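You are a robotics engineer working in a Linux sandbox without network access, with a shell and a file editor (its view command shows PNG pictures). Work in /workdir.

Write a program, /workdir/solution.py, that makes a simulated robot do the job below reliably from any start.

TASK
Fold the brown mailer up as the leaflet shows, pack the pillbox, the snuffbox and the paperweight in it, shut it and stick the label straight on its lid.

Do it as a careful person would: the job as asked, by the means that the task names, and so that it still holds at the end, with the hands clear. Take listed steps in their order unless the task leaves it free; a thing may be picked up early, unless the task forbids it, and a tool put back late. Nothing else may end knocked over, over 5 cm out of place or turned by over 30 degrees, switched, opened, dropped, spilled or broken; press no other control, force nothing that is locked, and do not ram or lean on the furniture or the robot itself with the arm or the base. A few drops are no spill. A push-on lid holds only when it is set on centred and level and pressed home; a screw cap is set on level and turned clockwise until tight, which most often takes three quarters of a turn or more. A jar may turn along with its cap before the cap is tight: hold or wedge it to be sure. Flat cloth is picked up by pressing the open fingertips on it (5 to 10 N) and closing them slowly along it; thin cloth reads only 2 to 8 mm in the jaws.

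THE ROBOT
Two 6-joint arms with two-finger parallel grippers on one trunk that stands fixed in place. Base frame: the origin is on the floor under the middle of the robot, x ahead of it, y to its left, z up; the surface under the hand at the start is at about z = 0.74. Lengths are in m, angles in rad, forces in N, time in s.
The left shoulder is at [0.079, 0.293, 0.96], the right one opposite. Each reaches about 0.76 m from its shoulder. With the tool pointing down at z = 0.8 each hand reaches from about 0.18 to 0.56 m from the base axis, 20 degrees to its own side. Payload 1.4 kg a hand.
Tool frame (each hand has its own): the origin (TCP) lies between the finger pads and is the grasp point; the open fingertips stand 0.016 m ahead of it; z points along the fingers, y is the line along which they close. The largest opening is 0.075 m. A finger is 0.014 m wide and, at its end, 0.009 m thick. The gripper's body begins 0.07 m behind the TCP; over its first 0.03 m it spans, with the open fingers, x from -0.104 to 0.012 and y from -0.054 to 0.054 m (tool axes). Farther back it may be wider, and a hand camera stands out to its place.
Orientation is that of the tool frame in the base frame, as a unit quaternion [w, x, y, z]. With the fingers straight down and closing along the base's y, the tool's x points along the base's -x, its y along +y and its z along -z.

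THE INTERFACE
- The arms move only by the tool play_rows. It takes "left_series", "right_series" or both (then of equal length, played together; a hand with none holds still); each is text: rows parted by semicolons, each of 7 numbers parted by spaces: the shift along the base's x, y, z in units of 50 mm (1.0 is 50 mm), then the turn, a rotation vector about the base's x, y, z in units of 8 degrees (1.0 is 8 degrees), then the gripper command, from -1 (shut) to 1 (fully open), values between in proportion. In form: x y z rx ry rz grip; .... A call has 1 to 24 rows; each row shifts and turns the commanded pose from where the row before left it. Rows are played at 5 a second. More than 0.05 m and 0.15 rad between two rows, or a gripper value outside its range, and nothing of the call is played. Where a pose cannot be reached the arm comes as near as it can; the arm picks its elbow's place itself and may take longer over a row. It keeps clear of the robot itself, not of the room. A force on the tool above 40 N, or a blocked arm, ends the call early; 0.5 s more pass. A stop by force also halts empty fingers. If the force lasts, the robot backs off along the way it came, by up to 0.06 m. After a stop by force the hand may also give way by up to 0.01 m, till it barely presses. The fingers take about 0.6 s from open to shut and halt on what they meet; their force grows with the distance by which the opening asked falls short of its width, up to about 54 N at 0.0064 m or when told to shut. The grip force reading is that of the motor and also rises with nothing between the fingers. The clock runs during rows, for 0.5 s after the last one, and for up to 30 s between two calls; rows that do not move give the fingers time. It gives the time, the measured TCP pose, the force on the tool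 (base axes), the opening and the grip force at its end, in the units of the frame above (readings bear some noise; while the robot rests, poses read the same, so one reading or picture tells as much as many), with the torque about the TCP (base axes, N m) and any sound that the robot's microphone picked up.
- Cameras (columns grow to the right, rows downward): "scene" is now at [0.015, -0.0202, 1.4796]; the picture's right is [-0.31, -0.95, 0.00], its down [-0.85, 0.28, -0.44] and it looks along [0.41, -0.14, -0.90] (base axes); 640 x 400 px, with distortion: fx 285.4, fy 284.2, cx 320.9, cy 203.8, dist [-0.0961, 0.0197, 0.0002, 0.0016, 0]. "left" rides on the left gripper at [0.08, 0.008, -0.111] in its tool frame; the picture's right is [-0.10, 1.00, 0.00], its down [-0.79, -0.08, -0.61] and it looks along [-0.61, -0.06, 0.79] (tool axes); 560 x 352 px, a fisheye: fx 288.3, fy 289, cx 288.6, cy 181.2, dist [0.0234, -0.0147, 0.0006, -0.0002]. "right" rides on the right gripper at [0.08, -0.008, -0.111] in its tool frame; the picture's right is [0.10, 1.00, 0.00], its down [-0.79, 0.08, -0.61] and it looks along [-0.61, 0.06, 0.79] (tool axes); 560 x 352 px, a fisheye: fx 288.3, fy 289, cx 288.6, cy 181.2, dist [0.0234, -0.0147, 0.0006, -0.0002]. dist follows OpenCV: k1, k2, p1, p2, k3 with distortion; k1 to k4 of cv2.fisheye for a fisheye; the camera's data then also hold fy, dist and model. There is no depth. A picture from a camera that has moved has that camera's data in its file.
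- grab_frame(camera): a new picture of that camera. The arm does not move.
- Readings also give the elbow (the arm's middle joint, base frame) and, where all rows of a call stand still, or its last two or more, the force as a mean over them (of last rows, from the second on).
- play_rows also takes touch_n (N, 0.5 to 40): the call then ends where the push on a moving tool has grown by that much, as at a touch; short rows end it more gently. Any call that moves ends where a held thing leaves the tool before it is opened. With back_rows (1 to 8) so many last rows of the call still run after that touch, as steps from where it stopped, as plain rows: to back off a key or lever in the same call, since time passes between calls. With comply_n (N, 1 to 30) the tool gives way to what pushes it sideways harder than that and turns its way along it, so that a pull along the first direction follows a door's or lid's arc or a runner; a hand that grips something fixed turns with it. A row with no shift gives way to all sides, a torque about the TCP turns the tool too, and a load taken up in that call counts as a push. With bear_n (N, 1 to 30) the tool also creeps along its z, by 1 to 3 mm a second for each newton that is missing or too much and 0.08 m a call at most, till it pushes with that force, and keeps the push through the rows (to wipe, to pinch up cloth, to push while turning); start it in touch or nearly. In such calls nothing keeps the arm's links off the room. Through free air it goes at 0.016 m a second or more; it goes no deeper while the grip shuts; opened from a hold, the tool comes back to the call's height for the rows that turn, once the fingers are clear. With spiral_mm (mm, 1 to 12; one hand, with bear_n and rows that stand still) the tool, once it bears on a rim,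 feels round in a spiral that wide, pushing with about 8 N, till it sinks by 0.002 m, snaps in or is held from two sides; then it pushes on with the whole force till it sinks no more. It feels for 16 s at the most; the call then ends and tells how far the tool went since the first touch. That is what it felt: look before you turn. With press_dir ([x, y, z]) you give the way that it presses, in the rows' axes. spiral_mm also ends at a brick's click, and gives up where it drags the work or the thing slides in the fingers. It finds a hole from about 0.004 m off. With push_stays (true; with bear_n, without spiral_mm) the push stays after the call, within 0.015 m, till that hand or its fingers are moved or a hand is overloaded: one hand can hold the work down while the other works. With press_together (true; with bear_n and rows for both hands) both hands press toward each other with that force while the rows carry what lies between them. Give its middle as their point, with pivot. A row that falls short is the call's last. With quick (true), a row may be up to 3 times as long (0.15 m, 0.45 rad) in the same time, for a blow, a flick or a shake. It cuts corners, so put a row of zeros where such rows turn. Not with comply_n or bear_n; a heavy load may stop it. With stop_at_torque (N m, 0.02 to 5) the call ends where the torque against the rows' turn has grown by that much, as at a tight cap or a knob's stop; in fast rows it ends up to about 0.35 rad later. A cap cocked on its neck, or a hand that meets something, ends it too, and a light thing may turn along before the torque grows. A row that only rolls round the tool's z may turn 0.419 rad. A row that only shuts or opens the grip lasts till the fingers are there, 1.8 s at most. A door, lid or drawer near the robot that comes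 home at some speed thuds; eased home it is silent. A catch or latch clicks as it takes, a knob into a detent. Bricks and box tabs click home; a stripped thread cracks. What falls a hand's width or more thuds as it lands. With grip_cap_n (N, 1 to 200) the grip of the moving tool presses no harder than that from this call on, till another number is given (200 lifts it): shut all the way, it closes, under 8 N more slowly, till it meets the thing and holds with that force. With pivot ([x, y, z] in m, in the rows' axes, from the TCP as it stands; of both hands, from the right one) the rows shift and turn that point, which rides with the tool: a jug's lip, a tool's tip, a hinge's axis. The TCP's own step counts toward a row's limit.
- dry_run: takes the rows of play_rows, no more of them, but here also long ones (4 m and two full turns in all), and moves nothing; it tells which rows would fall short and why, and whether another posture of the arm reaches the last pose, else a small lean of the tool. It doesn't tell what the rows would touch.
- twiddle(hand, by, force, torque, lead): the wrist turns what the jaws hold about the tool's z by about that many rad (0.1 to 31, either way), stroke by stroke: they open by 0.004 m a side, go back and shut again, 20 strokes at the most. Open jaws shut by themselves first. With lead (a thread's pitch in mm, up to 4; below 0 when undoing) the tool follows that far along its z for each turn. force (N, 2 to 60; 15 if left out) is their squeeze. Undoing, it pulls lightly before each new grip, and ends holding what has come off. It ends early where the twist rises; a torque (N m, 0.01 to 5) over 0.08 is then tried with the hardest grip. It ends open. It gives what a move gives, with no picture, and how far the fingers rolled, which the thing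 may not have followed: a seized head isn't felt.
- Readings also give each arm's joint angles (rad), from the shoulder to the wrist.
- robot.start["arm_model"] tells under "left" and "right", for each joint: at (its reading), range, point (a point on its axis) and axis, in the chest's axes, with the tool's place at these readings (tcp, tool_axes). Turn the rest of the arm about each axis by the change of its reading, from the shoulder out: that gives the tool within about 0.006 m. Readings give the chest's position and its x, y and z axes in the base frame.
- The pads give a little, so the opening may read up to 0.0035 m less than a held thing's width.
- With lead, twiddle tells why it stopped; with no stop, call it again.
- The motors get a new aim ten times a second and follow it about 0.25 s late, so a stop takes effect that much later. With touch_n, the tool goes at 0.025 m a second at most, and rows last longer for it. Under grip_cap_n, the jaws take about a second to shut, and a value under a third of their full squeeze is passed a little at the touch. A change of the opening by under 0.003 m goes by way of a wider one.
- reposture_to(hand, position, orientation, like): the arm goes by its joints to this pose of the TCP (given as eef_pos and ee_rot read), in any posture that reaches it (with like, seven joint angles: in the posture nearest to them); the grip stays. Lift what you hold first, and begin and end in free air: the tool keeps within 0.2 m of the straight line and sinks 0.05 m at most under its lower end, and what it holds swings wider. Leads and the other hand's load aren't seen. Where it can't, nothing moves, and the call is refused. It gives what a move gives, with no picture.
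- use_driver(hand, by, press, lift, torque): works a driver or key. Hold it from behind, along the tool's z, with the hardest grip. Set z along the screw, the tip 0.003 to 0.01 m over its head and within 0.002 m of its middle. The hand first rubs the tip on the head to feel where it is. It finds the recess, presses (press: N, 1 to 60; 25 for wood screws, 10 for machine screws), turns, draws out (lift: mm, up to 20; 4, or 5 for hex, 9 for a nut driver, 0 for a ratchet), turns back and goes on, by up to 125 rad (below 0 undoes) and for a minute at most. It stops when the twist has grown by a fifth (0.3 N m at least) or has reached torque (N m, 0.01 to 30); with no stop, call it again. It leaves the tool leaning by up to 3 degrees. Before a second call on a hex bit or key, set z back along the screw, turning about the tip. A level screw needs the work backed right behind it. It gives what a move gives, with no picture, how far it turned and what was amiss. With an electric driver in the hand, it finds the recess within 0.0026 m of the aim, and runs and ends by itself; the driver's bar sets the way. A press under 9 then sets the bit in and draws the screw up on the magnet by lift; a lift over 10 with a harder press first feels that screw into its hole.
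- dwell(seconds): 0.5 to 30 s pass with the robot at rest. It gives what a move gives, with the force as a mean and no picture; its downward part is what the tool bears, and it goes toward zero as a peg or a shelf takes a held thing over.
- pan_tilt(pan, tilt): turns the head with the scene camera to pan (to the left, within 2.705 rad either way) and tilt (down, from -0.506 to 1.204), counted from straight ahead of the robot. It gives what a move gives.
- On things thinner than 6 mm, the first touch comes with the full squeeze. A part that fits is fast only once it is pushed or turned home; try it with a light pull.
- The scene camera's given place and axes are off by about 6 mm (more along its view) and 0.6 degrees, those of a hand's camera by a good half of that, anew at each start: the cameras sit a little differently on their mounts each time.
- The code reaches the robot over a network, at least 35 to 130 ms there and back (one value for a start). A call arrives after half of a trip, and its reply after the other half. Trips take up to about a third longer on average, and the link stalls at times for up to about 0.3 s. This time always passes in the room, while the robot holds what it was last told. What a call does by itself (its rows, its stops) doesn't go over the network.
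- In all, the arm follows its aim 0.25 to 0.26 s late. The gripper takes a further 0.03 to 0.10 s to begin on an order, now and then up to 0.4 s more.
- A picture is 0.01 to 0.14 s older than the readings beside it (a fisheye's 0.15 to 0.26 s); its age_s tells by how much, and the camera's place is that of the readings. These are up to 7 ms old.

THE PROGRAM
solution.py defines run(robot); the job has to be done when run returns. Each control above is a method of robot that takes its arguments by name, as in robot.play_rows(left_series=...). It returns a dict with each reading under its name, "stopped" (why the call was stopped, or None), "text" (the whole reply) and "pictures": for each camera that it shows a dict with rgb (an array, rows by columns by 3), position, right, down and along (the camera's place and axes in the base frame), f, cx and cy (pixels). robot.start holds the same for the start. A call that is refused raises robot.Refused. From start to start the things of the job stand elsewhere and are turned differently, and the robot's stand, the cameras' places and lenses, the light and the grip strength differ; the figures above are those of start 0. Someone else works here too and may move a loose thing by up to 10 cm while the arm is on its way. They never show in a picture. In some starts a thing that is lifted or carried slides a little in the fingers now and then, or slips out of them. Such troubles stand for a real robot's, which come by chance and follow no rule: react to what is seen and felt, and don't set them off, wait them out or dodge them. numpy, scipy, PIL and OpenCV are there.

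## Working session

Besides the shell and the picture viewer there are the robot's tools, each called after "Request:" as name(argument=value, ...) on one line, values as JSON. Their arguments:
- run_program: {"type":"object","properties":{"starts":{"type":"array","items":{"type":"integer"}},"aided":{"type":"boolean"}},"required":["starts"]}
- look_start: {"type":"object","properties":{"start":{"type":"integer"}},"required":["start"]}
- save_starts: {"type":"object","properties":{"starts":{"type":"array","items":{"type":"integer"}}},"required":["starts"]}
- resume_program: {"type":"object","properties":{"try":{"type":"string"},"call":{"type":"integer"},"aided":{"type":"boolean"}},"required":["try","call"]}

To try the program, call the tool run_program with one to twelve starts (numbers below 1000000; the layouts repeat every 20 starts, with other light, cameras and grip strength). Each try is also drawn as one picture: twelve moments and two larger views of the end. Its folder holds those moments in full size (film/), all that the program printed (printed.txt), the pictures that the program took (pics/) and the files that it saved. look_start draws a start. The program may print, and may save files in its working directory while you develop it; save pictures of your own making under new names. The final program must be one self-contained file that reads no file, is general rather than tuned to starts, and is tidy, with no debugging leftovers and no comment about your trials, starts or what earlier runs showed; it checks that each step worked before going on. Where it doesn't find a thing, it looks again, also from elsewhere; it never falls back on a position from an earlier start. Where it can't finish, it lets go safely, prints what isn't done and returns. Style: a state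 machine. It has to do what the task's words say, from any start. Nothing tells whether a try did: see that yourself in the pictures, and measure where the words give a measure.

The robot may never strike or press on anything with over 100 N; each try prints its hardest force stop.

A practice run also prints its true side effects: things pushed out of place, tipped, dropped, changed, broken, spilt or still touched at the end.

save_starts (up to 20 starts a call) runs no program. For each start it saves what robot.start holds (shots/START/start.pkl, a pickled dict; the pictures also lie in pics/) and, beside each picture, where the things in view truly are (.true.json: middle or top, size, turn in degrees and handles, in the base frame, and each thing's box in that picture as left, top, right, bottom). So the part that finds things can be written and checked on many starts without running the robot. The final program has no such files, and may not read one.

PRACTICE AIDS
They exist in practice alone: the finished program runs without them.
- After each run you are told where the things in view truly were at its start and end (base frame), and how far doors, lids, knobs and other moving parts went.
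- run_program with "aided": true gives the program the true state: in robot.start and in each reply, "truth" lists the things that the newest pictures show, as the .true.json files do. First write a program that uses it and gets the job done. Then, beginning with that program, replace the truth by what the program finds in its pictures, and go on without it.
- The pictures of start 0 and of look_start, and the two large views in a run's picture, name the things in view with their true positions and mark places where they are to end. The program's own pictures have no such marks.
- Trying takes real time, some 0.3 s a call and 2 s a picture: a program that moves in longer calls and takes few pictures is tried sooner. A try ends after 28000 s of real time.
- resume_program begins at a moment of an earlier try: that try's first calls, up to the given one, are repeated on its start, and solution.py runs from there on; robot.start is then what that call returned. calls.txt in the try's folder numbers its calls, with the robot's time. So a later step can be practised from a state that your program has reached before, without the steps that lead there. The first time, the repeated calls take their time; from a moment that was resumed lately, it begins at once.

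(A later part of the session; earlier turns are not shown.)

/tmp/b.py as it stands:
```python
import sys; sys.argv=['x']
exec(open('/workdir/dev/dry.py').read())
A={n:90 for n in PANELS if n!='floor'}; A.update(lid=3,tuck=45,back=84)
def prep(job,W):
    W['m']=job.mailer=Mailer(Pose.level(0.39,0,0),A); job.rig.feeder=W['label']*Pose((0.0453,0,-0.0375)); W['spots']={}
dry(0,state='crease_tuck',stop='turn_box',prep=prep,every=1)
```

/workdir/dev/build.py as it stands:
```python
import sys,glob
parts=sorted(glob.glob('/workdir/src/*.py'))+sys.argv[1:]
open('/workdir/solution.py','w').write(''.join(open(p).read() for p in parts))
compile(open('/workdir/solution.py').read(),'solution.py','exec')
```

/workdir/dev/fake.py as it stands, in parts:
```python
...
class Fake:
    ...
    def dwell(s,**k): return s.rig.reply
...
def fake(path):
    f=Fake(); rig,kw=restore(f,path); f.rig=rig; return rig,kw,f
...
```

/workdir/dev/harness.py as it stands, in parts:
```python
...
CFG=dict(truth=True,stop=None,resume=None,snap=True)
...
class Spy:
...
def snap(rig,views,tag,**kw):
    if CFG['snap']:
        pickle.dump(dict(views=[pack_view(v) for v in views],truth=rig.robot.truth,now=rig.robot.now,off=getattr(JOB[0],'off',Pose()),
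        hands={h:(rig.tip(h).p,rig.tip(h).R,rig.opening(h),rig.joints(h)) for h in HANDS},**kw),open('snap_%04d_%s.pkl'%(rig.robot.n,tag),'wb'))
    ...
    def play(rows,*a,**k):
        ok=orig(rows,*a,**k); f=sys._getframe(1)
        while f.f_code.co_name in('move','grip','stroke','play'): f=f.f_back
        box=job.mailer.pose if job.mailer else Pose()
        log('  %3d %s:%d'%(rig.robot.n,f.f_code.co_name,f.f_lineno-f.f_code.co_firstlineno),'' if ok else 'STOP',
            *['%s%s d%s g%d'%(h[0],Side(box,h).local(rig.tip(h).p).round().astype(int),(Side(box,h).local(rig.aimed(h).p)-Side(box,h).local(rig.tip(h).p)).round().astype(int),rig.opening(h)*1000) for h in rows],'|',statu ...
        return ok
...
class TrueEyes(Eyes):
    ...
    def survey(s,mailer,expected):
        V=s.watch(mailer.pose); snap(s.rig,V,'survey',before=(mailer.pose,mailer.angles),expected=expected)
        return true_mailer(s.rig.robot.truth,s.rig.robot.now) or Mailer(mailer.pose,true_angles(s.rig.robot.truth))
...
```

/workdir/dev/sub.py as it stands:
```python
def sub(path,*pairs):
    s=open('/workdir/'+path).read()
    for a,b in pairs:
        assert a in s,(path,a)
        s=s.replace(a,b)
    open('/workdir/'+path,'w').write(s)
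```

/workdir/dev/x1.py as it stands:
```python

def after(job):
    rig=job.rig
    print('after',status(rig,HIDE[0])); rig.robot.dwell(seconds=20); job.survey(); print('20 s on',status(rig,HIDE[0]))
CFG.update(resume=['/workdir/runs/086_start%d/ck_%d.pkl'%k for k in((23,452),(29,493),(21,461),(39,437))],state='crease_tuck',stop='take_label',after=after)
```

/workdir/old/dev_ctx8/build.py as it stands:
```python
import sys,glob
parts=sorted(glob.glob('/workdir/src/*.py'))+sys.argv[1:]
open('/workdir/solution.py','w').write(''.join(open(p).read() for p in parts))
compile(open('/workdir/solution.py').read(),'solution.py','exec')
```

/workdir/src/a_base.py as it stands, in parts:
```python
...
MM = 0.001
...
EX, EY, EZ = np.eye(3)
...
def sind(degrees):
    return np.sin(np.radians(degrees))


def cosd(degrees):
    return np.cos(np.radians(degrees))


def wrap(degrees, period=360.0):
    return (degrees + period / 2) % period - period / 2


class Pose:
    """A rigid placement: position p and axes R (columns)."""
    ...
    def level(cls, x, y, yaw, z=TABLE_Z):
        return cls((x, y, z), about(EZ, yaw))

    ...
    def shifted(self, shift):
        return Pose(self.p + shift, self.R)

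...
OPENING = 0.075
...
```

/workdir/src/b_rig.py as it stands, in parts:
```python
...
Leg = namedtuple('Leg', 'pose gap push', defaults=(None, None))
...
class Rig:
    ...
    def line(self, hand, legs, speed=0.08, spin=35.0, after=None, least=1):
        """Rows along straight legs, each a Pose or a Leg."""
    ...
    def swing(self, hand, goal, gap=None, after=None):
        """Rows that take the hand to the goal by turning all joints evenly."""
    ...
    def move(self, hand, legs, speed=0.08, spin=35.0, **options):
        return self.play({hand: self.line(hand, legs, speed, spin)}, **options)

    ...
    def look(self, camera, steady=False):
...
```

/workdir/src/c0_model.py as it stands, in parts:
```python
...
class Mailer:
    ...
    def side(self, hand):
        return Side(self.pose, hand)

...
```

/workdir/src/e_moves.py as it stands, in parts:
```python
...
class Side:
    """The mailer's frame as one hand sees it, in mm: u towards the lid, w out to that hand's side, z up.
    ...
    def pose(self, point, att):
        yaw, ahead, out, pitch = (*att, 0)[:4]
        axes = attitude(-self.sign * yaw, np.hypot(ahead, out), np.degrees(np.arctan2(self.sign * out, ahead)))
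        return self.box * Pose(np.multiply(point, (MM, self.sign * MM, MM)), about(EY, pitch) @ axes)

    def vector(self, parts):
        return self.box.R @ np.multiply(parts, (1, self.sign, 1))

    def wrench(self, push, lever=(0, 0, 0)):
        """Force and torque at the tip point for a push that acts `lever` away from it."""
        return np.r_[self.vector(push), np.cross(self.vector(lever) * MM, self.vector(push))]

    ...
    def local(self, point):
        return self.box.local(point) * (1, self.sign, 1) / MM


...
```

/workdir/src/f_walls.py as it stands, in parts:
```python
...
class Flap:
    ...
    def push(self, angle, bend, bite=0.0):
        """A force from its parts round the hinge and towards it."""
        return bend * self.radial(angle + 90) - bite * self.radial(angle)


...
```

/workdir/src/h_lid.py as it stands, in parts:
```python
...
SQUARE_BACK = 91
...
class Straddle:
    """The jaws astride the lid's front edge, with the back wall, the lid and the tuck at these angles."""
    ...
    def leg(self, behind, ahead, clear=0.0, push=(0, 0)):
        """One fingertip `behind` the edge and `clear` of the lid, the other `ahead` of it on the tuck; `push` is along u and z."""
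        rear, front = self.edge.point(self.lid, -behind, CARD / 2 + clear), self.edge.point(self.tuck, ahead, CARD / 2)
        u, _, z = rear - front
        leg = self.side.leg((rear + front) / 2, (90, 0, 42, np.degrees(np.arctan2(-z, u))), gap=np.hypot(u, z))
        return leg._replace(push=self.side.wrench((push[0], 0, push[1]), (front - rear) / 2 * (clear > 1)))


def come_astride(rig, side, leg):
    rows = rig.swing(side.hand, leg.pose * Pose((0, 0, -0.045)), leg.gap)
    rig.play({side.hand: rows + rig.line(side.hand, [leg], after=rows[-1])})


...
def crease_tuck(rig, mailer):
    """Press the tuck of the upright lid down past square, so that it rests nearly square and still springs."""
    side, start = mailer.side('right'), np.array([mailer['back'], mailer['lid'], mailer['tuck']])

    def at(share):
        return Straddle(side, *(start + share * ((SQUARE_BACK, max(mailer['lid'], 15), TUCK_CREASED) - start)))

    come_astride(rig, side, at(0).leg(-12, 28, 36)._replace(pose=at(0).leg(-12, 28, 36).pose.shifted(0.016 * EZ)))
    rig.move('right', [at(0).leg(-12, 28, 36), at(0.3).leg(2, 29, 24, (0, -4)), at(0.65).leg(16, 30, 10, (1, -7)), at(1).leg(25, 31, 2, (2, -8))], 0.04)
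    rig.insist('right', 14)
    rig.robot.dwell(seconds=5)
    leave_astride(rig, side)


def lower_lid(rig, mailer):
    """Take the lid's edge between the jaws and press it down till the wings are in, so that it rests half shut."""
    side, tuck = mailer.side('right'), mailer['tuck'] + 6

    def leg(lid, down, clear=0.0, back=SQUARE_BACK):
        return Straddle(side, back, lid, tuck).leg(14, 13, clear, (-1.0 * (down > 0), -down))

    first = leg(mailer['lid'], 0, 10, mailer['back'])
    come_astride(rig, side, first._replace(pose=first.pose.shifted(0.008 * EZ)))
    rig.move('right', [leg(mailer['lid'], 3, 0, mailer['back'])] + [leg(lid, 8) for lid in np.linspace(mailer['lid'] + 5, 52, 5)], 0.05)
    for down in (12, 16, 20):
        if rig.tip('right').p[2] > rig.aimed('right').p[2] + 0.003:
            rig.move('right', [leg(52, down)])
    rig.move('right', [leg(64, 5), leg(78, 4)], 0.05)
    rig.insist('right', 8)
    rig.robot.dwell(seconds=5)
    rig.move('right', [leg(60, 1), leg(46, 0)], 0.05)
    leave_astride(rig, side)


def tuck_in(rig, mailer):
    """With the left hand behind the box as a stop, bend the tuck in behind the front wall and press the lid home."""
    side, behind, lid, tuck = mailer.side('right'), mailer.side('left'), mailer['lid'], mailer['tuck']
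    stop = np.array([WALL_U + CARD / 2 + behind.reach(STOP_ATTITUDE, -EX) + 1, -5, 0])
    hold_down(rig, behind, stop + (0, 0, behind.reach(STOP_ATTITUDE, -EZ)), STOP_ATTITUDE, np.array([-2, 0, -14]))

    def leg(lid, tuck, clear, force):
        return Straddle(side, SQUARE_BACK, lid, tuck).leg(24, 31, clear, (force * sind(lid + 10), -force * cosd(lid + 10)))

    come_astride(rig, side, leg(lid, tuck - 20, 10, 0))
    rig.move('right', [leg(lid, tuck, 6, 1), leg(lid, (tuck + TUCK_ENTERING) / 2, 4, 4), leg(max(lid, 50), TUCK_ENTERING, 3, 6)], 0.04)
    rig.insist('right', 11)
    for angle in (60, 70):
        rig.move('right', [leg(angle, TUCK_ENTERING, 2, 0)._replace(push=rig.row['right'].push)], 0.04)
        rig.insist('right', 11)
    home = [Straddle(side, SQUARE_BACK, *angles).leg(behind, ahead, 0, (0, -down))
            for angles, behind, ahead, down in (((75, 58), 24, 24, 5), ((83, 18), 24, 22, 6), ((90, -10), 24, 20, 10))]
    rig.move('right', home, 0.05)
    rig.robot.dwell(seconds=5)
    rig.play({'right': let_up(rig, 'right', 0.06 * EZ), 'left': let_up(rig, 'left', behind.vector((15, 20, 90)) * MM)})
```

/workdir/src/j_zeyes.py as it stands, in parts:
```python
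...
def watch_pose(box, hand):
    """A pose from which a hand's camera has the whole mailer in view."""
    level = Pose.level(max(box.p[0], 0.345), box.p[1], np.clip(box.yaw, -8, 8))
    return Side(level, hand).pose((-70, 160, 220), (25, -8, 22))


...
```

```bash
cd /workdir; python3 - <<'E'
exec(open('dev/sub.py').read())
sub('src/h_lid.py',('''        u, _, z = rear - front
        leg = self.side.leg((rear + front) / 2, (90, 0, 42, np.degrees(np.arctan2(-z, u))), gap=np.hypot(u, z))
        return leg._replace(push=self.side.wrench((push[0], 0, push[1]), (front - rear) / 2 * (clear > 1)))
''','''        u, _, z = rear - front
        gap, pitch = np.hypot(u, z), min(np.degrees(np.arctan2(-z, u)), 10)
        lever = gap / 2 * (sind(pitch) * EZ - cosd(pitch) * EX)
        return Leg(self.side.pose(front - lever, (90, 0, 42, pitch)), gap * MM, self.side.wrench((push[0], 0, push[1]), lever * (clear > 1)))
'''),
('''def come_astride(rig, side, leg):
    rows = rig.swing(side.hand, leg.pose * Pose((0, 0, -0.045)), leg.gap)
    rig.play({side.hand: rows + rig.line(side.hand, [leg], after=rows[-1])})
''','''def come_astride(rig, side, leg):
    rows = rig.swing(side.hand, leg.pose.shifted(side.vector((-8, 25, 45)) * MM), leg.gap)
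    rig.play({side.hand: rows + rig.line(side.hand, [leg.pose.shifted(0.016 * EZ)], after=rows[-1])})
'''),
('''    come_astride(rig, side, at(0).leg(-12, 28, 36)._replace(pose=at(0).leg(-12, 28, 36).pose.shifted(0.016 * EZ)))
    rig.move('right', [at(0).leg(-12, 28, 36), at(0.3).leg(2, 29, 24, (0, -4)), at(0.65).leg(16, 30, 10, (1, -7)), at(1).leg(25, 31, 2, (2, -8))], 0.04)
''','''    come_astride(rig, side, at(0).leg(25, 26, 8))
    rig.move('right', [at(0).leg(25, 26, 8), at(0.3).leg(25, 28, 8, (0, -4)), at(0.65).leg(25, 30, 6, (1, -7)), at(1).leg(25, 31, 2, (2, -8))], 0.04)
'''),
('''    side, tuck = mailer.side('right'), mailer['tuck'] + 6

    def leg(lid, down, clear=0.0, back=SQUARE_BACK):
        return Straddle(side, back, lid, tuck).leg(14, 13, clear, (-1.0 * (down > 0), -down))

    first = leg(mailer['lid'], 0, 10, mailer['back'])
    come_astride(rig, side, first._replace(pose=first.pose.shifted(0.008 * EZ)))
    rig.move('right', [leg(mailer['lid'], 3, 0, mailer['back'])] + [leg(lid, 8) for lid in np.linspace(mailer['lid'] + 5, 52, 5)], 0.05)
''','''    side, open_lid = mailer.side('right'), mailer['lid']

    def leg(lid, down, clear=0.0):
        tuck = mailer['tuck'] + np.interp(lid, (20, 40), (20, 10))
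        return Straddle(side, SQUARE_BACK, lid, tuck).leg(14, 19, clear, (-1.0 * (down > 0), -down))

    first = Straddle(side, mailer['back'], open_lid, mailer['tuck']).leg(14, 17, 10)
    come_astride(rig, side, first)
    rig.move('right', [first, leg(open_lid + 8, 7, 5)] + [leg(lid, 7) for lid in np.linspace(open_lid + 16, 52, 4)], 0.05)
'''),
('''    come_astride(rig, side, leg(lid, tuck - 20, 10, 0))
    rig.move('right', [leg(lid, tuck, 6, 1),''','''    come_astride(rig, side, leg(lid, tuck - 15, 8, 0))
    rig.move('right', [leg(lid, tuck - 15, 7, 0), leg(lid, tuck, 6, 1),'''))
E
python3 dev/build.py dev/harness.py dev/x1.py; python3 /tmp/b.py; python3 - <<'E'
exec(open('/workdir/dev/fake.py').read())
R=Side(Pose.level(0.39,0,0),'right')
for a,b in (((90,3,45),(25,26,8)),((91,15,122),(25,31,2)),((88,5,72),(14,17,10)),((91,52,82),(14,19,0)),((91,78,82),(14,19,0)),((91,48,57),(24,31,7)),((91,50,116),(24,31,3)),((91,70,116),(24,31,2))):
    l=Straddle(R,*a).leg(*b); print(a,R.local(l.pose.p).round(),round(l.gap*1000),(R.box.R.T@l.pose.R)[:,1].round(2))
E
```

```text
shut_lid/hold_down:6                   l.card 0(tip/back)
shut_lid/tuck_in:19                    l.lim 5(j4)
layout 0 middle 0.000 None
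(90, 3, 45) [ 53.   5. 170.] 52 [-1.   0.   0.2]
(91, 15, 122) [ 17.   5. 130.] 32 [-1.  0.  0.]
(88, 5, 72) [ 49.   5. 159.] 34 [-1.   0.   0.2]
(91, 52, 82) [-31.   5. 106.] 27 [-1.   0.  -0.2]
(91, 78, 82) [-44.   5.  66.] 27 [-0.8  0.  -0.6]
(91, 48, 57) [-28.   5. 113.] 54 [-1.  0.  0.]
(91, 50, 116) [-21.   5.  98.] 35 [-0.8  0.  -0.5]
(91, 70, 116) [-31.   5.  71.] 34 [-0.6  0.  -0.8]
```

```bash
cd /workdir; python3 - <<'E'
exec(open('dev/sub.py').read())
sub('src/h_lid.py',("for angle in (60, 70):","for angle in (60, 68):"),("leg(24, 31, clear,","leg(24, 30, clear,"),("(15, 20, 90)","(0, 40, 75)"))
E
python3 dev/build.py dev/harness.py dev/x1.py; python3 /tmp/b.py
```

```text
shut_lid/hold_down:6                   l.card 0(tip/back)
layout 0 middle 0.000 None
```

Request:
resume_program(try="086_start23", call=452, aided=true)

```text
start 23: the program ran to its end; ended at 901 s after 43 calls; force stops 2, the hardest at 40 N; side effects: none; picture: runs/087_start23/film.png
truly, at the start (base frame, m): brown mailer middle [0.41, -0.106, 0.741], turned -65.0 degrees; pillbox middle [0.456, 0.249, 0.751], turned -122.0 degrees; brown mailer inside top [0.414, -0.104, 0.743], turned -65.0 degrees; snuffbox middle [0.718, 0.213, 0.751], turned 43.0 degrees; paperweight middle [0.605, 0.156, 0.751], turned -146.0 degrees; label middle [0.408, -0.481, 0.815], turned -69.0 degrees; label feeder middle [0.451, -0.465, 0.777], turned -69.0 degrees; brown mailer right front ear middle [0.388, -0.245, 0.741], turned to -0.0 degrees (shut 90.0, open 0.0); brown mailer right inner wall middle [0.488, -0.276, 0.741], turned to 0.0 degrees (shut 90.0, open 0.0); brown mailer right wall top middle [0.475, -0.249, 0.741], turned to -0.0 degrees (shut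 90.0, open 0.0); brown mailer right outer wall middle [0.463, -0.221, 0.741], turned to -0.0 degrees (shut 90.0, open 0.0); brown mailer front wall middle [0.338, -0.139, 0.741], turned to 0.0 degrees (shut 90.0, open 0.0); brown mailer left inner wall middle [0.332, 0.064, 0.741], turned to -0.0 degrees (shut 90.0, open 0.0)
truly, at the end (base frame, m): brown mailer middle [0.301, -0.012, 0.742], turned -80.0 degrees; pillbox middle [0.417, -0.046, 0.754], turned -116.0 degrees; brown mailer inside top [0.305, -0.012, 0.743], turned -80.0 degrees; snuffbox middle [0.393, -0.003, 0.754], turned 93.0 degrees; paperweight middle [0.408, 0.046, 0.754], turned -118.0 degrees; label middle [0.408, -0.481, 0.815], turned -69.0 degrees; brown mailer left wall top middle [0.274, 0.142, 0.742], turned to -0.1 degrees (shut 90.0, open 0.0); brown mailer left inner wall middle [0.269, 0.172, 0.742], turned to 0.1 degrees (shut 90.0, open 0.0); brown mailer right wall top middle [0.327, -0.167, 0.742], turned to -0.0 degrees (shut 90.0, open 0.0); brown mailer right inner wall middle [0.332, -0.196, 0.742], turned to 0.0 degrees (shut 90.0, open 0.0); brown mailer left outer wall middle [0.279, 0.112, 0.742], turned to 0.0 degrees (shut 90.0, open 0.0); brown mailer right outer wall middle [0.322, -0.136, 0.742], turned to 0.0 degrees (shut 90.0, open 0.0); brown mailer right front ear middle [0.244, -0.141, 0.742], turned to 0.1 degrees (shut 90.0, open 0.0); brown mailer left front ear middle [0.204, 0.09, 0.742], turned to -0.0 degrees (shut 90.0, open 0.0); brown mailer left back ear middle [0.357, 0.116, 0.742], turned to 0.1 degrees (shut 90.0, open 0.0); brown mailer right back ear middle [0.397, -0.115, 0.742], turned to 0.2 degrees (shut 90.0, open 0.0)
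truly, parts that move: brown mailer right front ear turns from 90 (shut) to 0 (open) degrees: -0 at the start, -0 to 0.1 on the way, 0.1 at the end; brown mailer right inner wall turns from 90 (shut) to 0 (open) degrees: 0 at the start, 0 to 0.1 on the way, 0 at the end; brown mailer right wall top turns from 90 (shut) to 0 (open) degrees: -0 at the start, -0 to -0 on the way, -0 at the end; brown mailer right outer wall turns from 90 (shut) to 0 (open) degrees: -0 at the start, -0.1 to 0.1 on the way, 0 at the end; brown mailer front wall turns from 90 (shut) to 0 (open) degrees: 0 at the start, 0 to 0.1 on the way, 0.1 at the end; brown mailer left inner wall turns from 90 (shut) to 0 (open) degrees: -0 at the start, -0 to 0.1 on the way, 0.1 at the end; brown mailer right back ear turns from 90 (shut) to 0 (open) degrees: 0 at the start, 0 to 0.2 on the way, 0.2 at the end; brown mailer left front ear turns from 90 (shut) to 0 (open) degrees: -0 at the start, -0 to -0 on the way, -0 at the end
s/086_start23/ck_452.pkl
FAILURE crease_tuck could not crease the tuck
end at crease_tuck t=900 real=88 cpu=3  | (300.6 -12.3 9.8)
repeats {'clear the table': 3, 'slide the blank into place': 2, 'roll in the right wall': 4, 'roll in the left wall': 3, 'crease the tuck': 4}
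```

```bash
cd /workdir; ls -t runs | head -3; cut -c1-170 runs/$(ls -t runs | head -1)/log.txt | grep -v "look:\|watch:"
```

```text
087_start23
086_start29
086_start30
  453 come_astride:2  r[ 73   5 183] d[-1  0  4] g51 | F=88 | (300.8 -12.3 9.6)
  454 crease_tuck:8  r[17 22 99] d[  0 -17  31] g31 | F=88 | (300.9 -12.3 9.6)
  455 insist:10  r[ 19   8 119] d[-2 -3 10] g31 | F=88 | (300.9 -12.2 9.6)
  456 insist:10  r[ 19   3 128] d[-1  2  1] g31 | F=88 | (300.9 -12.2 9.6)
  457 insist:10  r[ 19   3 130] d[-2  2  0] g31 | F=88 | (300.9 -12.2 9.6)
  458 insist:10  r[ 17   5 131] d[ 0  0 -1] g31 | F=88 | (300.9 -12.2 9.6)
  460 leave_astride:2  r[ 19  27 190] d[-1 -2  2] g43 | F=88 | (300.8 -12.3 9.7)
== crease_tuck from call 452 t=838 real=18: F=88 LFe=89 | (298.7 -12.5 8.9)
   [call 466] stopped in row 14 (right hand): the force on the tool passed its limit at 40 N (the readings are from after the stop); the commanded pose is now the measure
  468 come_astride:2 STOP r[260  20  37] d[1 0 2] g51 | F=88 | (300.8 -12.3 9.6)
  471 crease_tuck:8  r[ 17  20 106] d[  0 -15  23] g31 |  | (301.0 -12.2 9.6)
  472 insist:10  r[ 18   6 122] d[-1 -1  8] g31 |  | (300.9 -12.4 9.7)
  473 insist:10  r[ 18   4 127] d[-1  1  3] g31 |  | (300.8 -12.4 9.7)
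  474 insist:10  r[ 18   3 129] d[-1  2  0] g31 |  | (300.8 -12.4 9.7)
  475 insist:10  r[ 17   5 129] d[0 0 0] g31 |  | (300.8 -12.4 9.7)
  477 leave_astride:2  r[ 19  24 191] d[-1  1  1] g43 |  | (300.8 -12.4 9.7)
== crease_tuck from call 465 t=871 real=48:  | (300.7 -12.3 9.7)
  483 come_astride:2  r[259   6  15] d[-2 -1 -4] g51 |  | (300.9 -12.3 9.8)
  485 crease_tuck:8  r[ 17  19 107] d[  0 -14  22] g32 |  | (300.8 -12.2 9.7)
  486 insist:10  r[ 18   8 120] d[-1 -3  9] g32 |  | (300.8 -12.3 9.7)
  487 insist:10  r[ 18   4 127] d[-1  1  2] g32 |  | (300.8 -12.3 9.7)
  488 insist:10  r[ 18   4 129] d[-1  1  1] g32 |  | (300.8 -12.3 9.7)
  490 leave_astride:2  r[ 18  24 190] d[0 1 2] g44 |  | (300.7 -12.3 9.8)
== crease_tuck from call 482 t=900 real=88:  | (300.6 -12.3 9.8)
FAILURE crease_tuck could not crease the tuck
spent {'play_rows': (29, 57), 'dwell': (3, 12), 'grab_frame': (9, 16), 'reposture_to': (2, 1)}
```

```bash
cd /workdir; cat src/j_label.py src/i_things.py
```

```text
# ---------------------------------------------------------------- the label

LABEL_LENGTH, LABEL_WIDTH, LABEL_Z, LABEL_DEPTH, OVERHANG = 75, 50, TABLE_Z + 75 * MM, 8, 24
LABEL_PLACE = np.array([2, -26, LID_HEIGHT + CARD / 2])
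LAY_PITCH = 55
LAY = [(24.5, 50), (24.5, 41), (18, 30), (14, 20), (12.3, 13), (11.5, 8.5)]

Hold = namedtuple('Hold', 'roll slant pitch')


def label_pose(place, hold, along, up):
    """The tip pose for the right hand with the near end of a label between its jaws; `along` counts from that end."""
    axes = about(EY, -hold.pitch) @ attitude(hold.roll, hold.slant, 90)
    return place * Pose(np.array([along - LABEL_LENGTH / 2, 0, up]) * MM, axes)


def label_place(box):
    return box * Pose(LABEL_PLACE * MM)


def scoop(label, hold):
    """Legs that bring the lower finger under the label's free end, and lift that end while the jaws shut."""
    finger, jaws = np.array([sind(hold.pitch), -cosd(hold.pitch)]), np.array([cosd(hold.pitch), sind(hold.pitch)])
    wide, bend = max(20, (7 - LABEL_DEPTH * finger[1]) / jaws[1]), 0.66 * (90 - hold.pitch)
    touch = LABEL_DEPTH * finger
    tips = [((-5, 30), wide + 6), ((-5, touch[1] - 4), wide + 6), (touch - (0, 4), wide + 6)]
    tips += [(touch + OVERHANG * np.array([1 - cosd(bend * share), sind(bend * share)]), wide * (1 - share)) for share in (0, 0.5, 1)]
    return [Leg(label_pose(label, hold, *(tip + gap / 2 * jaws)), gap * MM) for tip, gap in tips]


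def choose_hold(rig, label, box):
    """The flattest way to hold the label that leaves room, both on the feeder and over the lid."""
    arm, best = rig.arms['right'], (-0.012, None)
    for roll in (-90, 90):
        for slant in range(-30, 31, 15):
            laying = Hold(roll, slant, LAY_PITCH)
            laid = min(arm.room(label_pose(label_place(box), laying, *key)) for key in (LAY[-1], (-25, 14), (8, 70)))
            for pitch in (55, 45, 35, 25) if laid > best[0] else ():
                hold = laying._replace(pitch=pitch)
                poses = [leg.pose for leg in scoop(label, hold)[1:3]] + [label_pose(label, hold, 25, 90)]
                score = min(laid, 0.016, *map(arm.room, poses)) - 0.00008 * abs(slant) - 0.0005 * (LAY_PITCH - pitch) - 0.002 * (roll > 0)
                if score > best[0]:
                    best = score, hold
    return best[1]


def take_label(rig, label, hold):
    """Pinch the label's free end and peel it off the feeder."""
    legs = scoop(label, hold)
    rows = rig.swing('right', legs[0].pose.shifted(0.03 * EZ), legs[0].gap)
    rig.play({'right': rows + rig.line('right', legs[:3], 0.04, after=rows[-1])})
    rig.move('right', legs[3:], 0.008)
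    rig.grip('right', 0)
    rig.move('right', [label_pose(label, hold, *key) for key in ((17, 27), (25, 55), (25, 90))], 0.04)


def label_spot(along, aside=0):
    """A point over the label's place, in the left side's terms."""
    return LABEL_PLACE + (along - LABEL_LENGTH / 2, aside, 1)


def lay_label(rig, box, hold):
    """Set the label's far end on the lid, lay the rest down, pin it with the other hand and draw the jaws off it."""
    place, left, att = label_place(box), Side(box, 'left'), (75, 20, 36)

    def leg(along, up, gap=0):
        return Leg(label_pose(place, hold._replace(pitch=LAY_PITCH), along, up), gap * MM)

    rig.move('right', [leg(*key) for key in LAY], 0.03)
    hold_down(rig, left, label_spot(66), att, 8, 0, 50)
    rig.move('left', [left.leg(label_spot(64) + 9 * EZ, att), left.leg(label_spot(47) + 10 * EZ, att), left.leg(label_spot(47), att, -10 * EZ)], 0.05)
    rig.move('right', [leg(12.5, 11.5, 8)], 0.01)
    rig.grip('right', 0.008)
    rig.move('right', [leg(-12, 11.5, 8)], 0.02)
    rig.move('right', [leg(-25, 14, 8), leg(-25, 50, 8)], 0.04)
    rig.play({'left': let_up(rig, 'left', 0.04 * EZ)})


def press_label(rig, box):
    """Dab the whole label down, from the part that sticks towards its ends."""
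    left, att, legs = Side(box, 'left'), tilted(20, 12), []
    for gap, stops in ((3, (42, 30, 18, 6, 56, 69)), (29, (69, 56, 43, 30, 18, 6))):
        for along in stops:
            over = left.leg(label_spot(along) + 9 * EZ, att, gap=gap)
            legs += [over, left.leg(label_spot(along), att, -8 * EZ), over]
    rows = rig.swing('left', legs[0].pose.shifted(0.04 * EZ), legs[0].gap)
    rig.play({'left': rows + rig.line('left', legs + [legs[-1].pose.shifted(0.06 * EZ)], 0.04, after=rows[-1])})


# ---------------------------------------------------------- things to pack

Thing = namedtuple('Thing', 'width length height place lean')
THINGS = {'pillbox': Thing(40, 40, 22, (8, -43), 35),
          'paperweight': Thing(38, 38, 23, (8, 43), 35),
          'snuffbox': Thing(34, 50, 22, (-12, 0), 29)}
GRASP_HEIGHT, SPARE_OPENING = 11 * MM, 26 * MM

Grasp = namedtuple('Grasp', 'yaw lean width')


def inside(spot, box):
    u, v, _ = box.local(spot) / MM
    return abs(u) < 42 and abs(v) < 82


def in_the_way(spot, middle):
    """Whether a thing stands where the left hand works on a mailer that lies at this y."""
    return spot[1] - middle < (0.375 if spot[0] < 0.37 else 0.305)


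def grasp_pose(spot, grasp):
    """The tip pose that has a thing standing on this spot between the left hand's pads."""
    return Pose(spot + GRASP_HEIGHT * EZ, attitude(grasp.yaw, grasp.lean, grasp.yaw + 180)) * Pose((0, 0, 6 * MM))


def clearance(pose, gap, spots):
    """How far the hand stays from things standing on these spots."""
    points = pose.apply(np.vstack([finger_hull(gap), HAND_HULL]))
    return min((np.maximum(np.linalg.norm((points - spot)[:, :2], axis=1) - 0.028, points[:, 2] - spot[2] - 0.026).min() for spot in spots), default=1.0)


def grasp_room(rig, spot, grasp, others):
    pose = grasp_pose(spot, grasp)
    room = min(rig.room('left', [pose, pose.shifted(0.036 * EZ)]), 1.5 * clearance(pose, grasp.width + SPARE_OPENING, others), 0.022)
    return room - 0.00003 * abs(grasp.yaw + 15) - 0.00004 * abs(grasp.lean - 30)


def choose_grasp(rig, name, spot, others, packing):
    """The most roomy grasp of a thing, or None. For packing, it has to suit the thing's place in the box."""
    thing = THINGS[name]
    if thing.width == thing.length:
        ways = [(yaw, thing.width) for yaw in range(-105, 61, 15)]
    else:
        ways = [(wrap(spot.yaw + 90 * k), thing.width if k % 2 else thing.length) for k in range(4) if k % 2 or not packing]
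    grasps = [Grasp(yaw, lean, width * MM) for yaw, width in ways for lean in ([thing.lean] if packing else [30, 15, 0, -15, 38, 45])]
    room, grasp = max((grasp_room(rig, spot.p, grasp, others) - 0.2 * (grasp.width - thing.width * MM), grasp) for grasp in grasps)
    return grasp if room > (0.008 if packing else -0.015) else None


def choose_aside(rig, name, grasp, middle, others):
    """Where to set a thing down so that it is out of the way and stands as packing needs it."""
    thing, best = THINGS[name], (-np.inf, None)
    yaws = (-15, -50, -90, 20) if thing.width == thing.length else (-15, -40, 10) if grasp.width < 0.04 else (-90, -70, 60)
    for rank, (y, x) in enumerate((y, x) for y in (0.325, 0.395) for x in (0.47, 0.395, 0.545, 0.43, 0.51)):
        spot = np.array([x, middle + y, TABLE_Z])
        for yaw in yaws if all(np.linalg.norm(spot - other) > 0.068 for other in others) else ():
            room = grasp_room(rig, spot, grasp._replace(yaw=yaw), others) - 0.001 * rank
            if room > best[0]:
                best = room, grasp_pose(spot, grasp._replace(yaw=yaw))
    return best[1]


def pick(rig, spot, grasp):
    """Grasp a thing from just above it and lift it a little. Tells whether it is in the hand."""
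    pose = grasp_pose(spot, grasp)
    above = Leg(pose.shifted(0.035 * EZ), min(grasp.width + SPARE_OPENING, OPENING))
    if rig.move('left', [above, pose], 0.07):
        rig.grip('left', 0)
        if holds(rig, grasp) and rig.move('left', [pose.shifted(0.036 * EZ)], 0.06, carrying=True) and holds(rig, grasp):
            return True
    rig.grip('left', above.gap)
    rig.move('left', [above])
    return False


def holds(rig, grasp):
    return abs(rig.opening('left') + 0.0015 - grasp.width) < 0.004


def carry(rig, grasp, way):
    """Carry the held thing along the way, let it go at the end and draw the hand up. Tells whether it got there."""
    if not (rig.move('left', way[:-1], 0.12, carrying=True) and holds(rig, grasp)):
        return False
    rig.move('left', way[-1:], 0.05, carrying=True)
    rig.grip('left', grasp.width + 0.006)
    rig.move('left', way[-2:-1])
    return True


def pack(rig, name, grasp, box):
    """Carry the held thing over the left wall to its place in the box."""
    grasp = grasp._replace(yaw=box.yaw)
    goal = grasp_pose(box.apply(np.r_[THINGS[name].place, CARD] * MM), grasp)
    beside = grasp_pose(box.apply((-0.02, 0.17, 0.072)), grasp)
    packed = carry(rig, grasp, [beside, goal.shifted(box.R @ (-0.004, 0, 0.069)), goal])
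    rig.move('left', [beside.shifted(0.03 * EZ)], 0.15)
    return packed
```

```bash
cd /workdir; cat > dev/x1.py <<'E'

_ca=come_astride
def come_astride(rig,side,leg):
    _ca(rig,side,leg); snap(rig,[rig.look('right',steady=True),rig.look('left')],'astride')
_ll=lay_label
def lay_label(rig,box,hold):
    rig.play({'left':rig.swing('left',watch_pose(box,'left'),OPENING)})
    snap(rig,[rig.look('left',steady=True),rig.look('right'),rig.look('scene')],'held',hold=tuple(hold),box=box)
    _ll(rig,box,hold)
def after(job):
    rig=job.rig
    rig.robot.dwell(seconds=20); job.survey(); t=rig.robot.truth['label']; b=job.mailer.pose
    print('label',(b.local(t['centre'])/MM).round(),round(wrap(t['yaw']+90-b.yaw)),t['tilt'],job.hold)
CFG.update(after=after)
E
python3 dev/build.py dev/harness.py dev/x1.py
```

```text
(no output)
```

Request:
run_program(starts=[22,24,25,26,27,28,33,34,36,37,38,52], aided=true)

```text
start 22: the program ran to its end; ended at 998 s after 558 calls; force stops 1, the hardest at 40 N; side effects: none; picture: runs/088_start22/film.png
truly, at the start (base frame, m): brown mailer middle [0.262, -0.159, 0.741], turned -86.0 degrees; pillbox middle [0.466, 0.242, 0.751], turned 96.0 degrees; brown mailer inside top [0.266, -0.158, 0.743], turned -86.0 degrees; snuffbox middle [0.224, 0.207, 0.751], turned 72.0 degrees; paperweight middle [0.438, 0.104, 0.751], turned -84.0 degrees; label middle [0.438, -0.447, 0.815], turned -83.0 degrees; brown mailer right back ear middle [0.347, -0.271, 0.741], turned to 0.0 degrees (shut 90.0, open 0.0); brown mailer right lid wing middle [0.426, -0.255, 0.741], turned to 0.0 degrees (shut 90.0, open 0.0); brown mailer back wall middle [0.341, -0.154, 0.741], turned to -0.0 degrees (shut 90.0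, open 0.0); brown mailer lid middle [0.419, -0.149, 0.741], turned to -0.0 degrees (shut 90.0, open 0.0); brown mailer right outer wall middle [0.271, -0.284, 0.741], turned to -0.0 degrees (shut 90.0, open 0.0); brown mailer right wall top middle [0.273, -0.315, 0.741], turned to -0.0 degrees (shut 90.0, open 0.0); brown mailer tuck flap middle [0.492, -0.144, 0.741], turned to -0.0 degrees (shut 90.0, open 0.0); brown mailer right inner wall middle [0.274, -0.345, 0.741], turned to 0.0 degrees (shut 90.0, open 0.0); brown mailer right front ear middle [0.193, -0.281, 0.741], turned to -0.0 degrees (shut 90.0, open 0.0); brown mailer left lid wing middle [0.412, -0.042, 0.741], turned to 0.0 degrees (shut 90.0, open 0.0)
truly, at the end (base frame, m): label middle [0.434, -0.02, 0.796], turned -61.0 degrees; brown mailer left wall top middle [0.37, 0.086, 0.797], turned to 82.1 degrees (shut 90.0, open 0.0); brown mailer right wall top middle [0.465, -0.079, 0.797], turned to 83.3 degrees (shut 90.0, open 0.0); brown mailer left lid wing middle [0.374, 0.079, 0.774], turned to 88.9 degrees (shut 90.0, open 0.0); brown mailer left outer wall middle [0.368, 0.089, 0.769], turned to 89.5 degrees (shut 90.0, open 0.0); brown mailer left inner wall middle [0.372, 0.083, 0.771], turned to 97.1 degrees (shut 90.0, open 0.0); brown mailer right lid wing middle [0.461, -0.072, 0.774], turned to 88.9 degrees (shut 90.0, open 0.0); brown mailer right inner wall middle [0.463, -0.076, 0.771], turned to 95.9 degrees (shut 90.0, open 0.0); brown mailer right outer wall middle [0.466, -0.082, 0.769], turned to 89.5 degrees (shut 90.0, open 0.0); brown mailer front wall middle [0.372, -0.023, 0.769], turned to 88.9 degrees (shut 90.0, open 0.0); brown mailer lid middle [0.417, 0.003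, 0.794], turned to 91.1 degrees (shut 90.0, open 0.0); brown mailer tuck flap middle [0.375, -0.021, 0.768], turned to 88.4 degrees (shut 90.0, open 0.0); brown mailer back wall middle [0.461, 0.029, 0.769], turned to 91.4 degrees (shut 90.0, open 0.0); label feeder middle [0.483, -0.442, 0.777], turned -83.0 degrees; leaflet middle [0.699, -0.085, 0.873], turned -90.0 degrees
truly, parts that move: brown mailer right back ear turns from 90 (shut) to 0 (open) degrees: 0 at the start, -52.5 to 155.1 on the way, 89.5 at the end; brown mailer right lid wing turns from 90 (shut) to 0 (open) degrees: 0 at the start, -0.3 to 144.6 on the way, 88.9 at the end; brown mailer back wall turns from 90 (shut) to 0 (open) degrees: -0 at the start, -0 to 152.9 on the way, 91.4 at the end; brown mailer lid turns from 90 (shut) to 0 (open) degrees: -0 at the start, -2 to 91.3 on the way, 91.1 at the end; brown mailer right outer wall turns from 90 (shut) to 0 (open) degrees: -0 at the start, -0 to 90.5 on the way, 89.5 at the end; brown mailer right wall top turns from 90 (shut) to 0 (open) degrees: -0 at the start, -0.6 to 99.3 on the way, 83.3 at the end; brown mailer tuck flap turns from 90 (shut) to 0 (open) degrees: -0 at the start, -15.5 to 139.2 on the way, 88.4 at the end; brown mailer right inner wall turns from 90 (shut) to 0 (open) degrees: 0 at the start, 0 to 111 on the way, 95.9 at the end
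label [  3. -29.  56.] -1 3 Hold(roll=-90, slant=0, pitch=55)
end at None t=998 real=1773 cpu=56 F=89 B=91 lid=91 tuck=88 LFe=89 LBe=90 Lw=89 Lo=90 Lt=82 Li=97 RFe=89 RBe=90 Rw=89 Ro=90 Rt=83 Ri=96 | (417.3 3.4 29.9)
repeats {'clear the table': 3, 'slide the blank into place': 2, 'roll in the right wall': 4, 'roll in the left wall': 3}

start 24: the program ran to its end; ended at 1013 s after 567 calls; force stops 1, the hardest at 40 N; side effects: none; picture: runs/088_start24/film.png
truly, at the start (base frame, m): brown mailer middle [0.245, -0.082, 0.741], turned -72.0 degrees; pillbox middle [0.333, 0.146, 0.751], turned 63.0 degrees; brown mailer inside top [0.249, -0.081, 0.743], turned -72.0 degrees; snuffbox middle [0.218, 0.257, 0.751], turned -94.0 degrees; paperweight middle [0.431, 0.085, 0.751], turned 139.0 degrees; label middle [0.445, -0.456, 0.815], turned -68.0 degrees; brown mailer right back ear middle [0.355, -0.17, 0.741], turned to 0.0 degrees (shut 90.0, open 0.0); brown mailer right wall top middle [0.293, -0.231, 0.741], turned to -0.0 degrees (shut 90.0, open 0.0); brown mailer right outer wall middle [0.284, -0.202, 0.741], turned to -0.0 degrees (shut 90.0, open 0.0); brown mailer left lid wing middle [0.362, 0.068, 0.741], turned to 0.0 degrees (shut 90.0, open 0.0); brown mailer left back ear middle [0.283, 0.054, 0.741], turned to 0.0 degrees (shut 90.0, open 0.0); brown mailer right inner wall middle [0.302, -0.26, 0.741], turned to 0.0 degrees (shut 90.0, open 0.0); brown mailer right lid wing middle [0.428, -0.136, 0.741], turned to 0.0 degrees (shut 90.0, open 0.0); brown mailer left wall top middle [0.197, 0.067, 0.741], turned to -0.0 degrees (shut 90.0, open 0.0); brown mailer left outer wall middle [0.207, 0.038, 0.741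], turned to -0.0 degrees (shut 90.0, open 0.0); brown mailer left inner wall middle [0.188, 0.096, 0.741], turned to -0.0 degrees (shut 90.0, open 0.0)
truly, at the end (base frame, m): label middle [0.434, -0.02, 0.796], turned -61.0 degrees; brown mailer left wall top middle [0.373, 0.083, 0.797], turned to 81.3 degrees (shut 90.0, open 0.0); brown mailer right wall top middle [0.467, -0.083, 0.797], turned to 80.8 degrees (shut 90.0, open 0.0); brown mailer left lid wing middle [0.378, 0.076, 0.774], turned to 88.9 degrees (shut 90.0, open 0.0); brown mailer left outer wall middle [0.372, 0.085, 0.769], turned to 89.6 degrees (shut 90.0, open 0.0); brown mailer left inner wall middle [0.375, 0.079, 0.771], turned to 97.9 degrees (shut 90.0, open 0.0); brown mailer right lid wing middle [0.463, -0.076, 0.774], turned to 88.9 degrees (shut 90.0, open 0.0); brown mailer right inner wall middle [0.465, -0.08, 0.771], turned to 98.3 degrees (shut 90.0, open 0.0); brown mailer right outer wall middle [0.468, -0.086, 0.769], turned to 89.6 degrees (shut 90.0, open 0.0); brown mailer front wall middle [0.375, -0.026, 0.769], turned to 89.0 degrees (shut 90.0, open 0.0); brown mailer lid middle [0.42, 0.0, 0.794], turned to 91.1 degrees (shut 90.0, open 0.0); brown mailer tuck flap middle [0.377, -0.024, 0.768], turned to 88.4 degrees (shut 90.0, open 0.0); brown mailer back wall middle [0.464, 0.025, 0.769], turned to 91.4 degrees (shut 90.0, open 0.0); label feeder middle [0.487, -0.438, 0.777], turned -67.0 degrees; leaflet middle [0.675, -0.057, 0.873], turned -77.0 degrees
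truly, parts that move: brown mailer right back ear turns from 90 (shut) to 0 (open) degrees: 0 at the start, -55.8 to 153.2 on the way, 89.5 at the end; brown mailer right wall top turns from 90 (shut) to 0 (open) degrees: -0 at the start, -0.6 to 99.1 on the way, 80.8 at the end; brown mailer right outer wall turns from 90 (shut) to 0 (open) degrees: -0 at the start, -0 to 90.7 on the way, 89.6 at the end; brown mailer left lid wing turns from 90 (shut) to 0 (open) degrees: 0 at the start, 0 to 145.4 on the way, 88.9 at the end; brown mailer left back ear turns from 90 (shut) to 0 (open) degrees: 0 at the start, -55.1 to 152.4 on the way, 89.4 at the end; brown mailer right inner wall turns from 90 (shut) to 0 (open) degrees: 0 at the start, 0 to 111.9 on the way, 98.3 at the end; brown mailer right lid wing turns from 90 (shut) to 0 (open) degrees: 0 at the start, -0.5 to 144.7 on the way, 88.9 at the end; brown mailer left wall top turns from 90 (shut) to 0 (open) degrees: -0 at the start, -0.8 to 99.3 on the way, 81.3 at the end
label [  2. -24.  56.] 0 3 Hold(roll=-90, slant=0, pitch=55)
end at None t=1012 real=1785 cpu=59 F=89 B=91 lid=91 tuck=88 LFe=89 LBe=89 Lw=89 Lo=90 Lt=81 Li=98 RFe=89 RBe=90 Rw=89 Ro=90 Rt=81 Ri=98 | (420.0 -0.3 29.5)
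repeats {'clear the table': 3, 'slide the blank into place': 2, 'roll in the right wall': 4, 'roll in the left wall': 3}

start 25: the program ran to its end; ended at 83 s after 52 calls; force stops 0; side effects: none; picture: runs/088_start25/film.png
truly, at the start (base frame, m): brown mailer middle [0.257, -0.151, 0.741], turned -115.0 degrees; pillbox middle [0.526, 0.141, 0.751], turned 35.0 degrees; brown mailer inside top [0.26, -0.153, 0.743], turned -115.0 degrees; snuffbox middle [0.26, 0.148, 0.751], turned 128.0 degrees; paperweight middle [0.482, 0.062, 0.751], turned 169.0 degrees; label middle [0.345, -0.448, 0.815], turned -75.0 degrees; brown mailer right lid wing middle [0.354, -0.314, 0.741], turned to 0.0 degrees (shut 90.0, open 0.0); brown mailer right back ear middle [0.278, -0.29, 0.741], turned to 0.0 degrees (shut 90.0, open 0.0); brown mailer lid middle [0.399, -0.217, 0.741], turned to -0.0 degrees (shut 90.0, open 0.0); brown mailer back wall middle [0.329, -0.184, 0.741], turned to -0.0 degrees (shut 90.0, open 0.0); label feeder middle [0.389, -0.436, 0.777], turned -75.0 degrees; brown mailer right outer wall middle [0.204, -0.265, 0.741], turned to -0.0 degrees (shut 90.0, open 0.0); brown mailer tuck flap middle [0.466, -0.248, 0.741], turned to -0.0 degrees (shut 90.0, open 0.0); brown mailer right wall top middle [0.191, -0.293, 0.741], turned to -0.0 degrees (shut 90.0, open 0.0); brown mailer right inner wall middle [0.178, -0.32, 0.741], turned to 0.0 degrees (shut 90.0, open 0.0); brown mailer left lid wing middle [0.444, -0.12, 0.741], turned to 0.0 degrees (shut 90.0, open 0.0)
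truly, at the end (base frame, m): brown mailer middle [0.257, -0.151, 0.741], turned -115.0 degrees; pillbox middle [0.526, 0.141, 0.751], turned 35.0 degrees; brown mailer inside top [0.26, -0.153, 0.743], turned -115.0 degrees; snuffbox middle [0.26, 0.148, 0.751], turned 128.0 degrees; paperweight middle [0.482, 0.062, 0.751], turned 169.0 degrees; label middle [0.345, -0.448, 0.815], turned -75.0 degrees; label feeder middle [0.389, -0.436, 0.777], turned -75.0 degrees; brown mailer right inner wall middle [0.178, -0.32, 0.741], turned to 0.0 degrees (shut 90.0, open 0.0); brown mailer right back ear middle [0.278, -0.29, 0.741], turned to 0.0 degrees (shut 90.0, open 0.0); brown mailer right wall top middle [0.191, -0.293, 0.741], turned to -0.0 degrees (shut 90.0, open 0.0); brown mailer right outer wall middle [0.204, -0.265, 0.741], turned to -0.0 degrees (shut 90.0, open 0.0); brown mailer right lid wing middle [0.354, -0.314, 0.741], turned to 0.0 degrees (shut 90.0, open 0.0); brown mailer right front ear middle [0.137, -0.225, 0.741], turned to -0.0 degrees (shut 90.0, open 0.0); brown mailer back wall middle [0.329, -0.184, 0.741], turned to -0.0 degrees (shut 90.0, open 0.0); brown mailer lid middle [0.399, -0.217, 0.741], turned to -0.0 degrees (shut 90.0, open 0.0); brown mailer tuck flap middle [0.466, -0.248, 0.741], turned to -0.0 degrees (shut 90.0, open 0.0)
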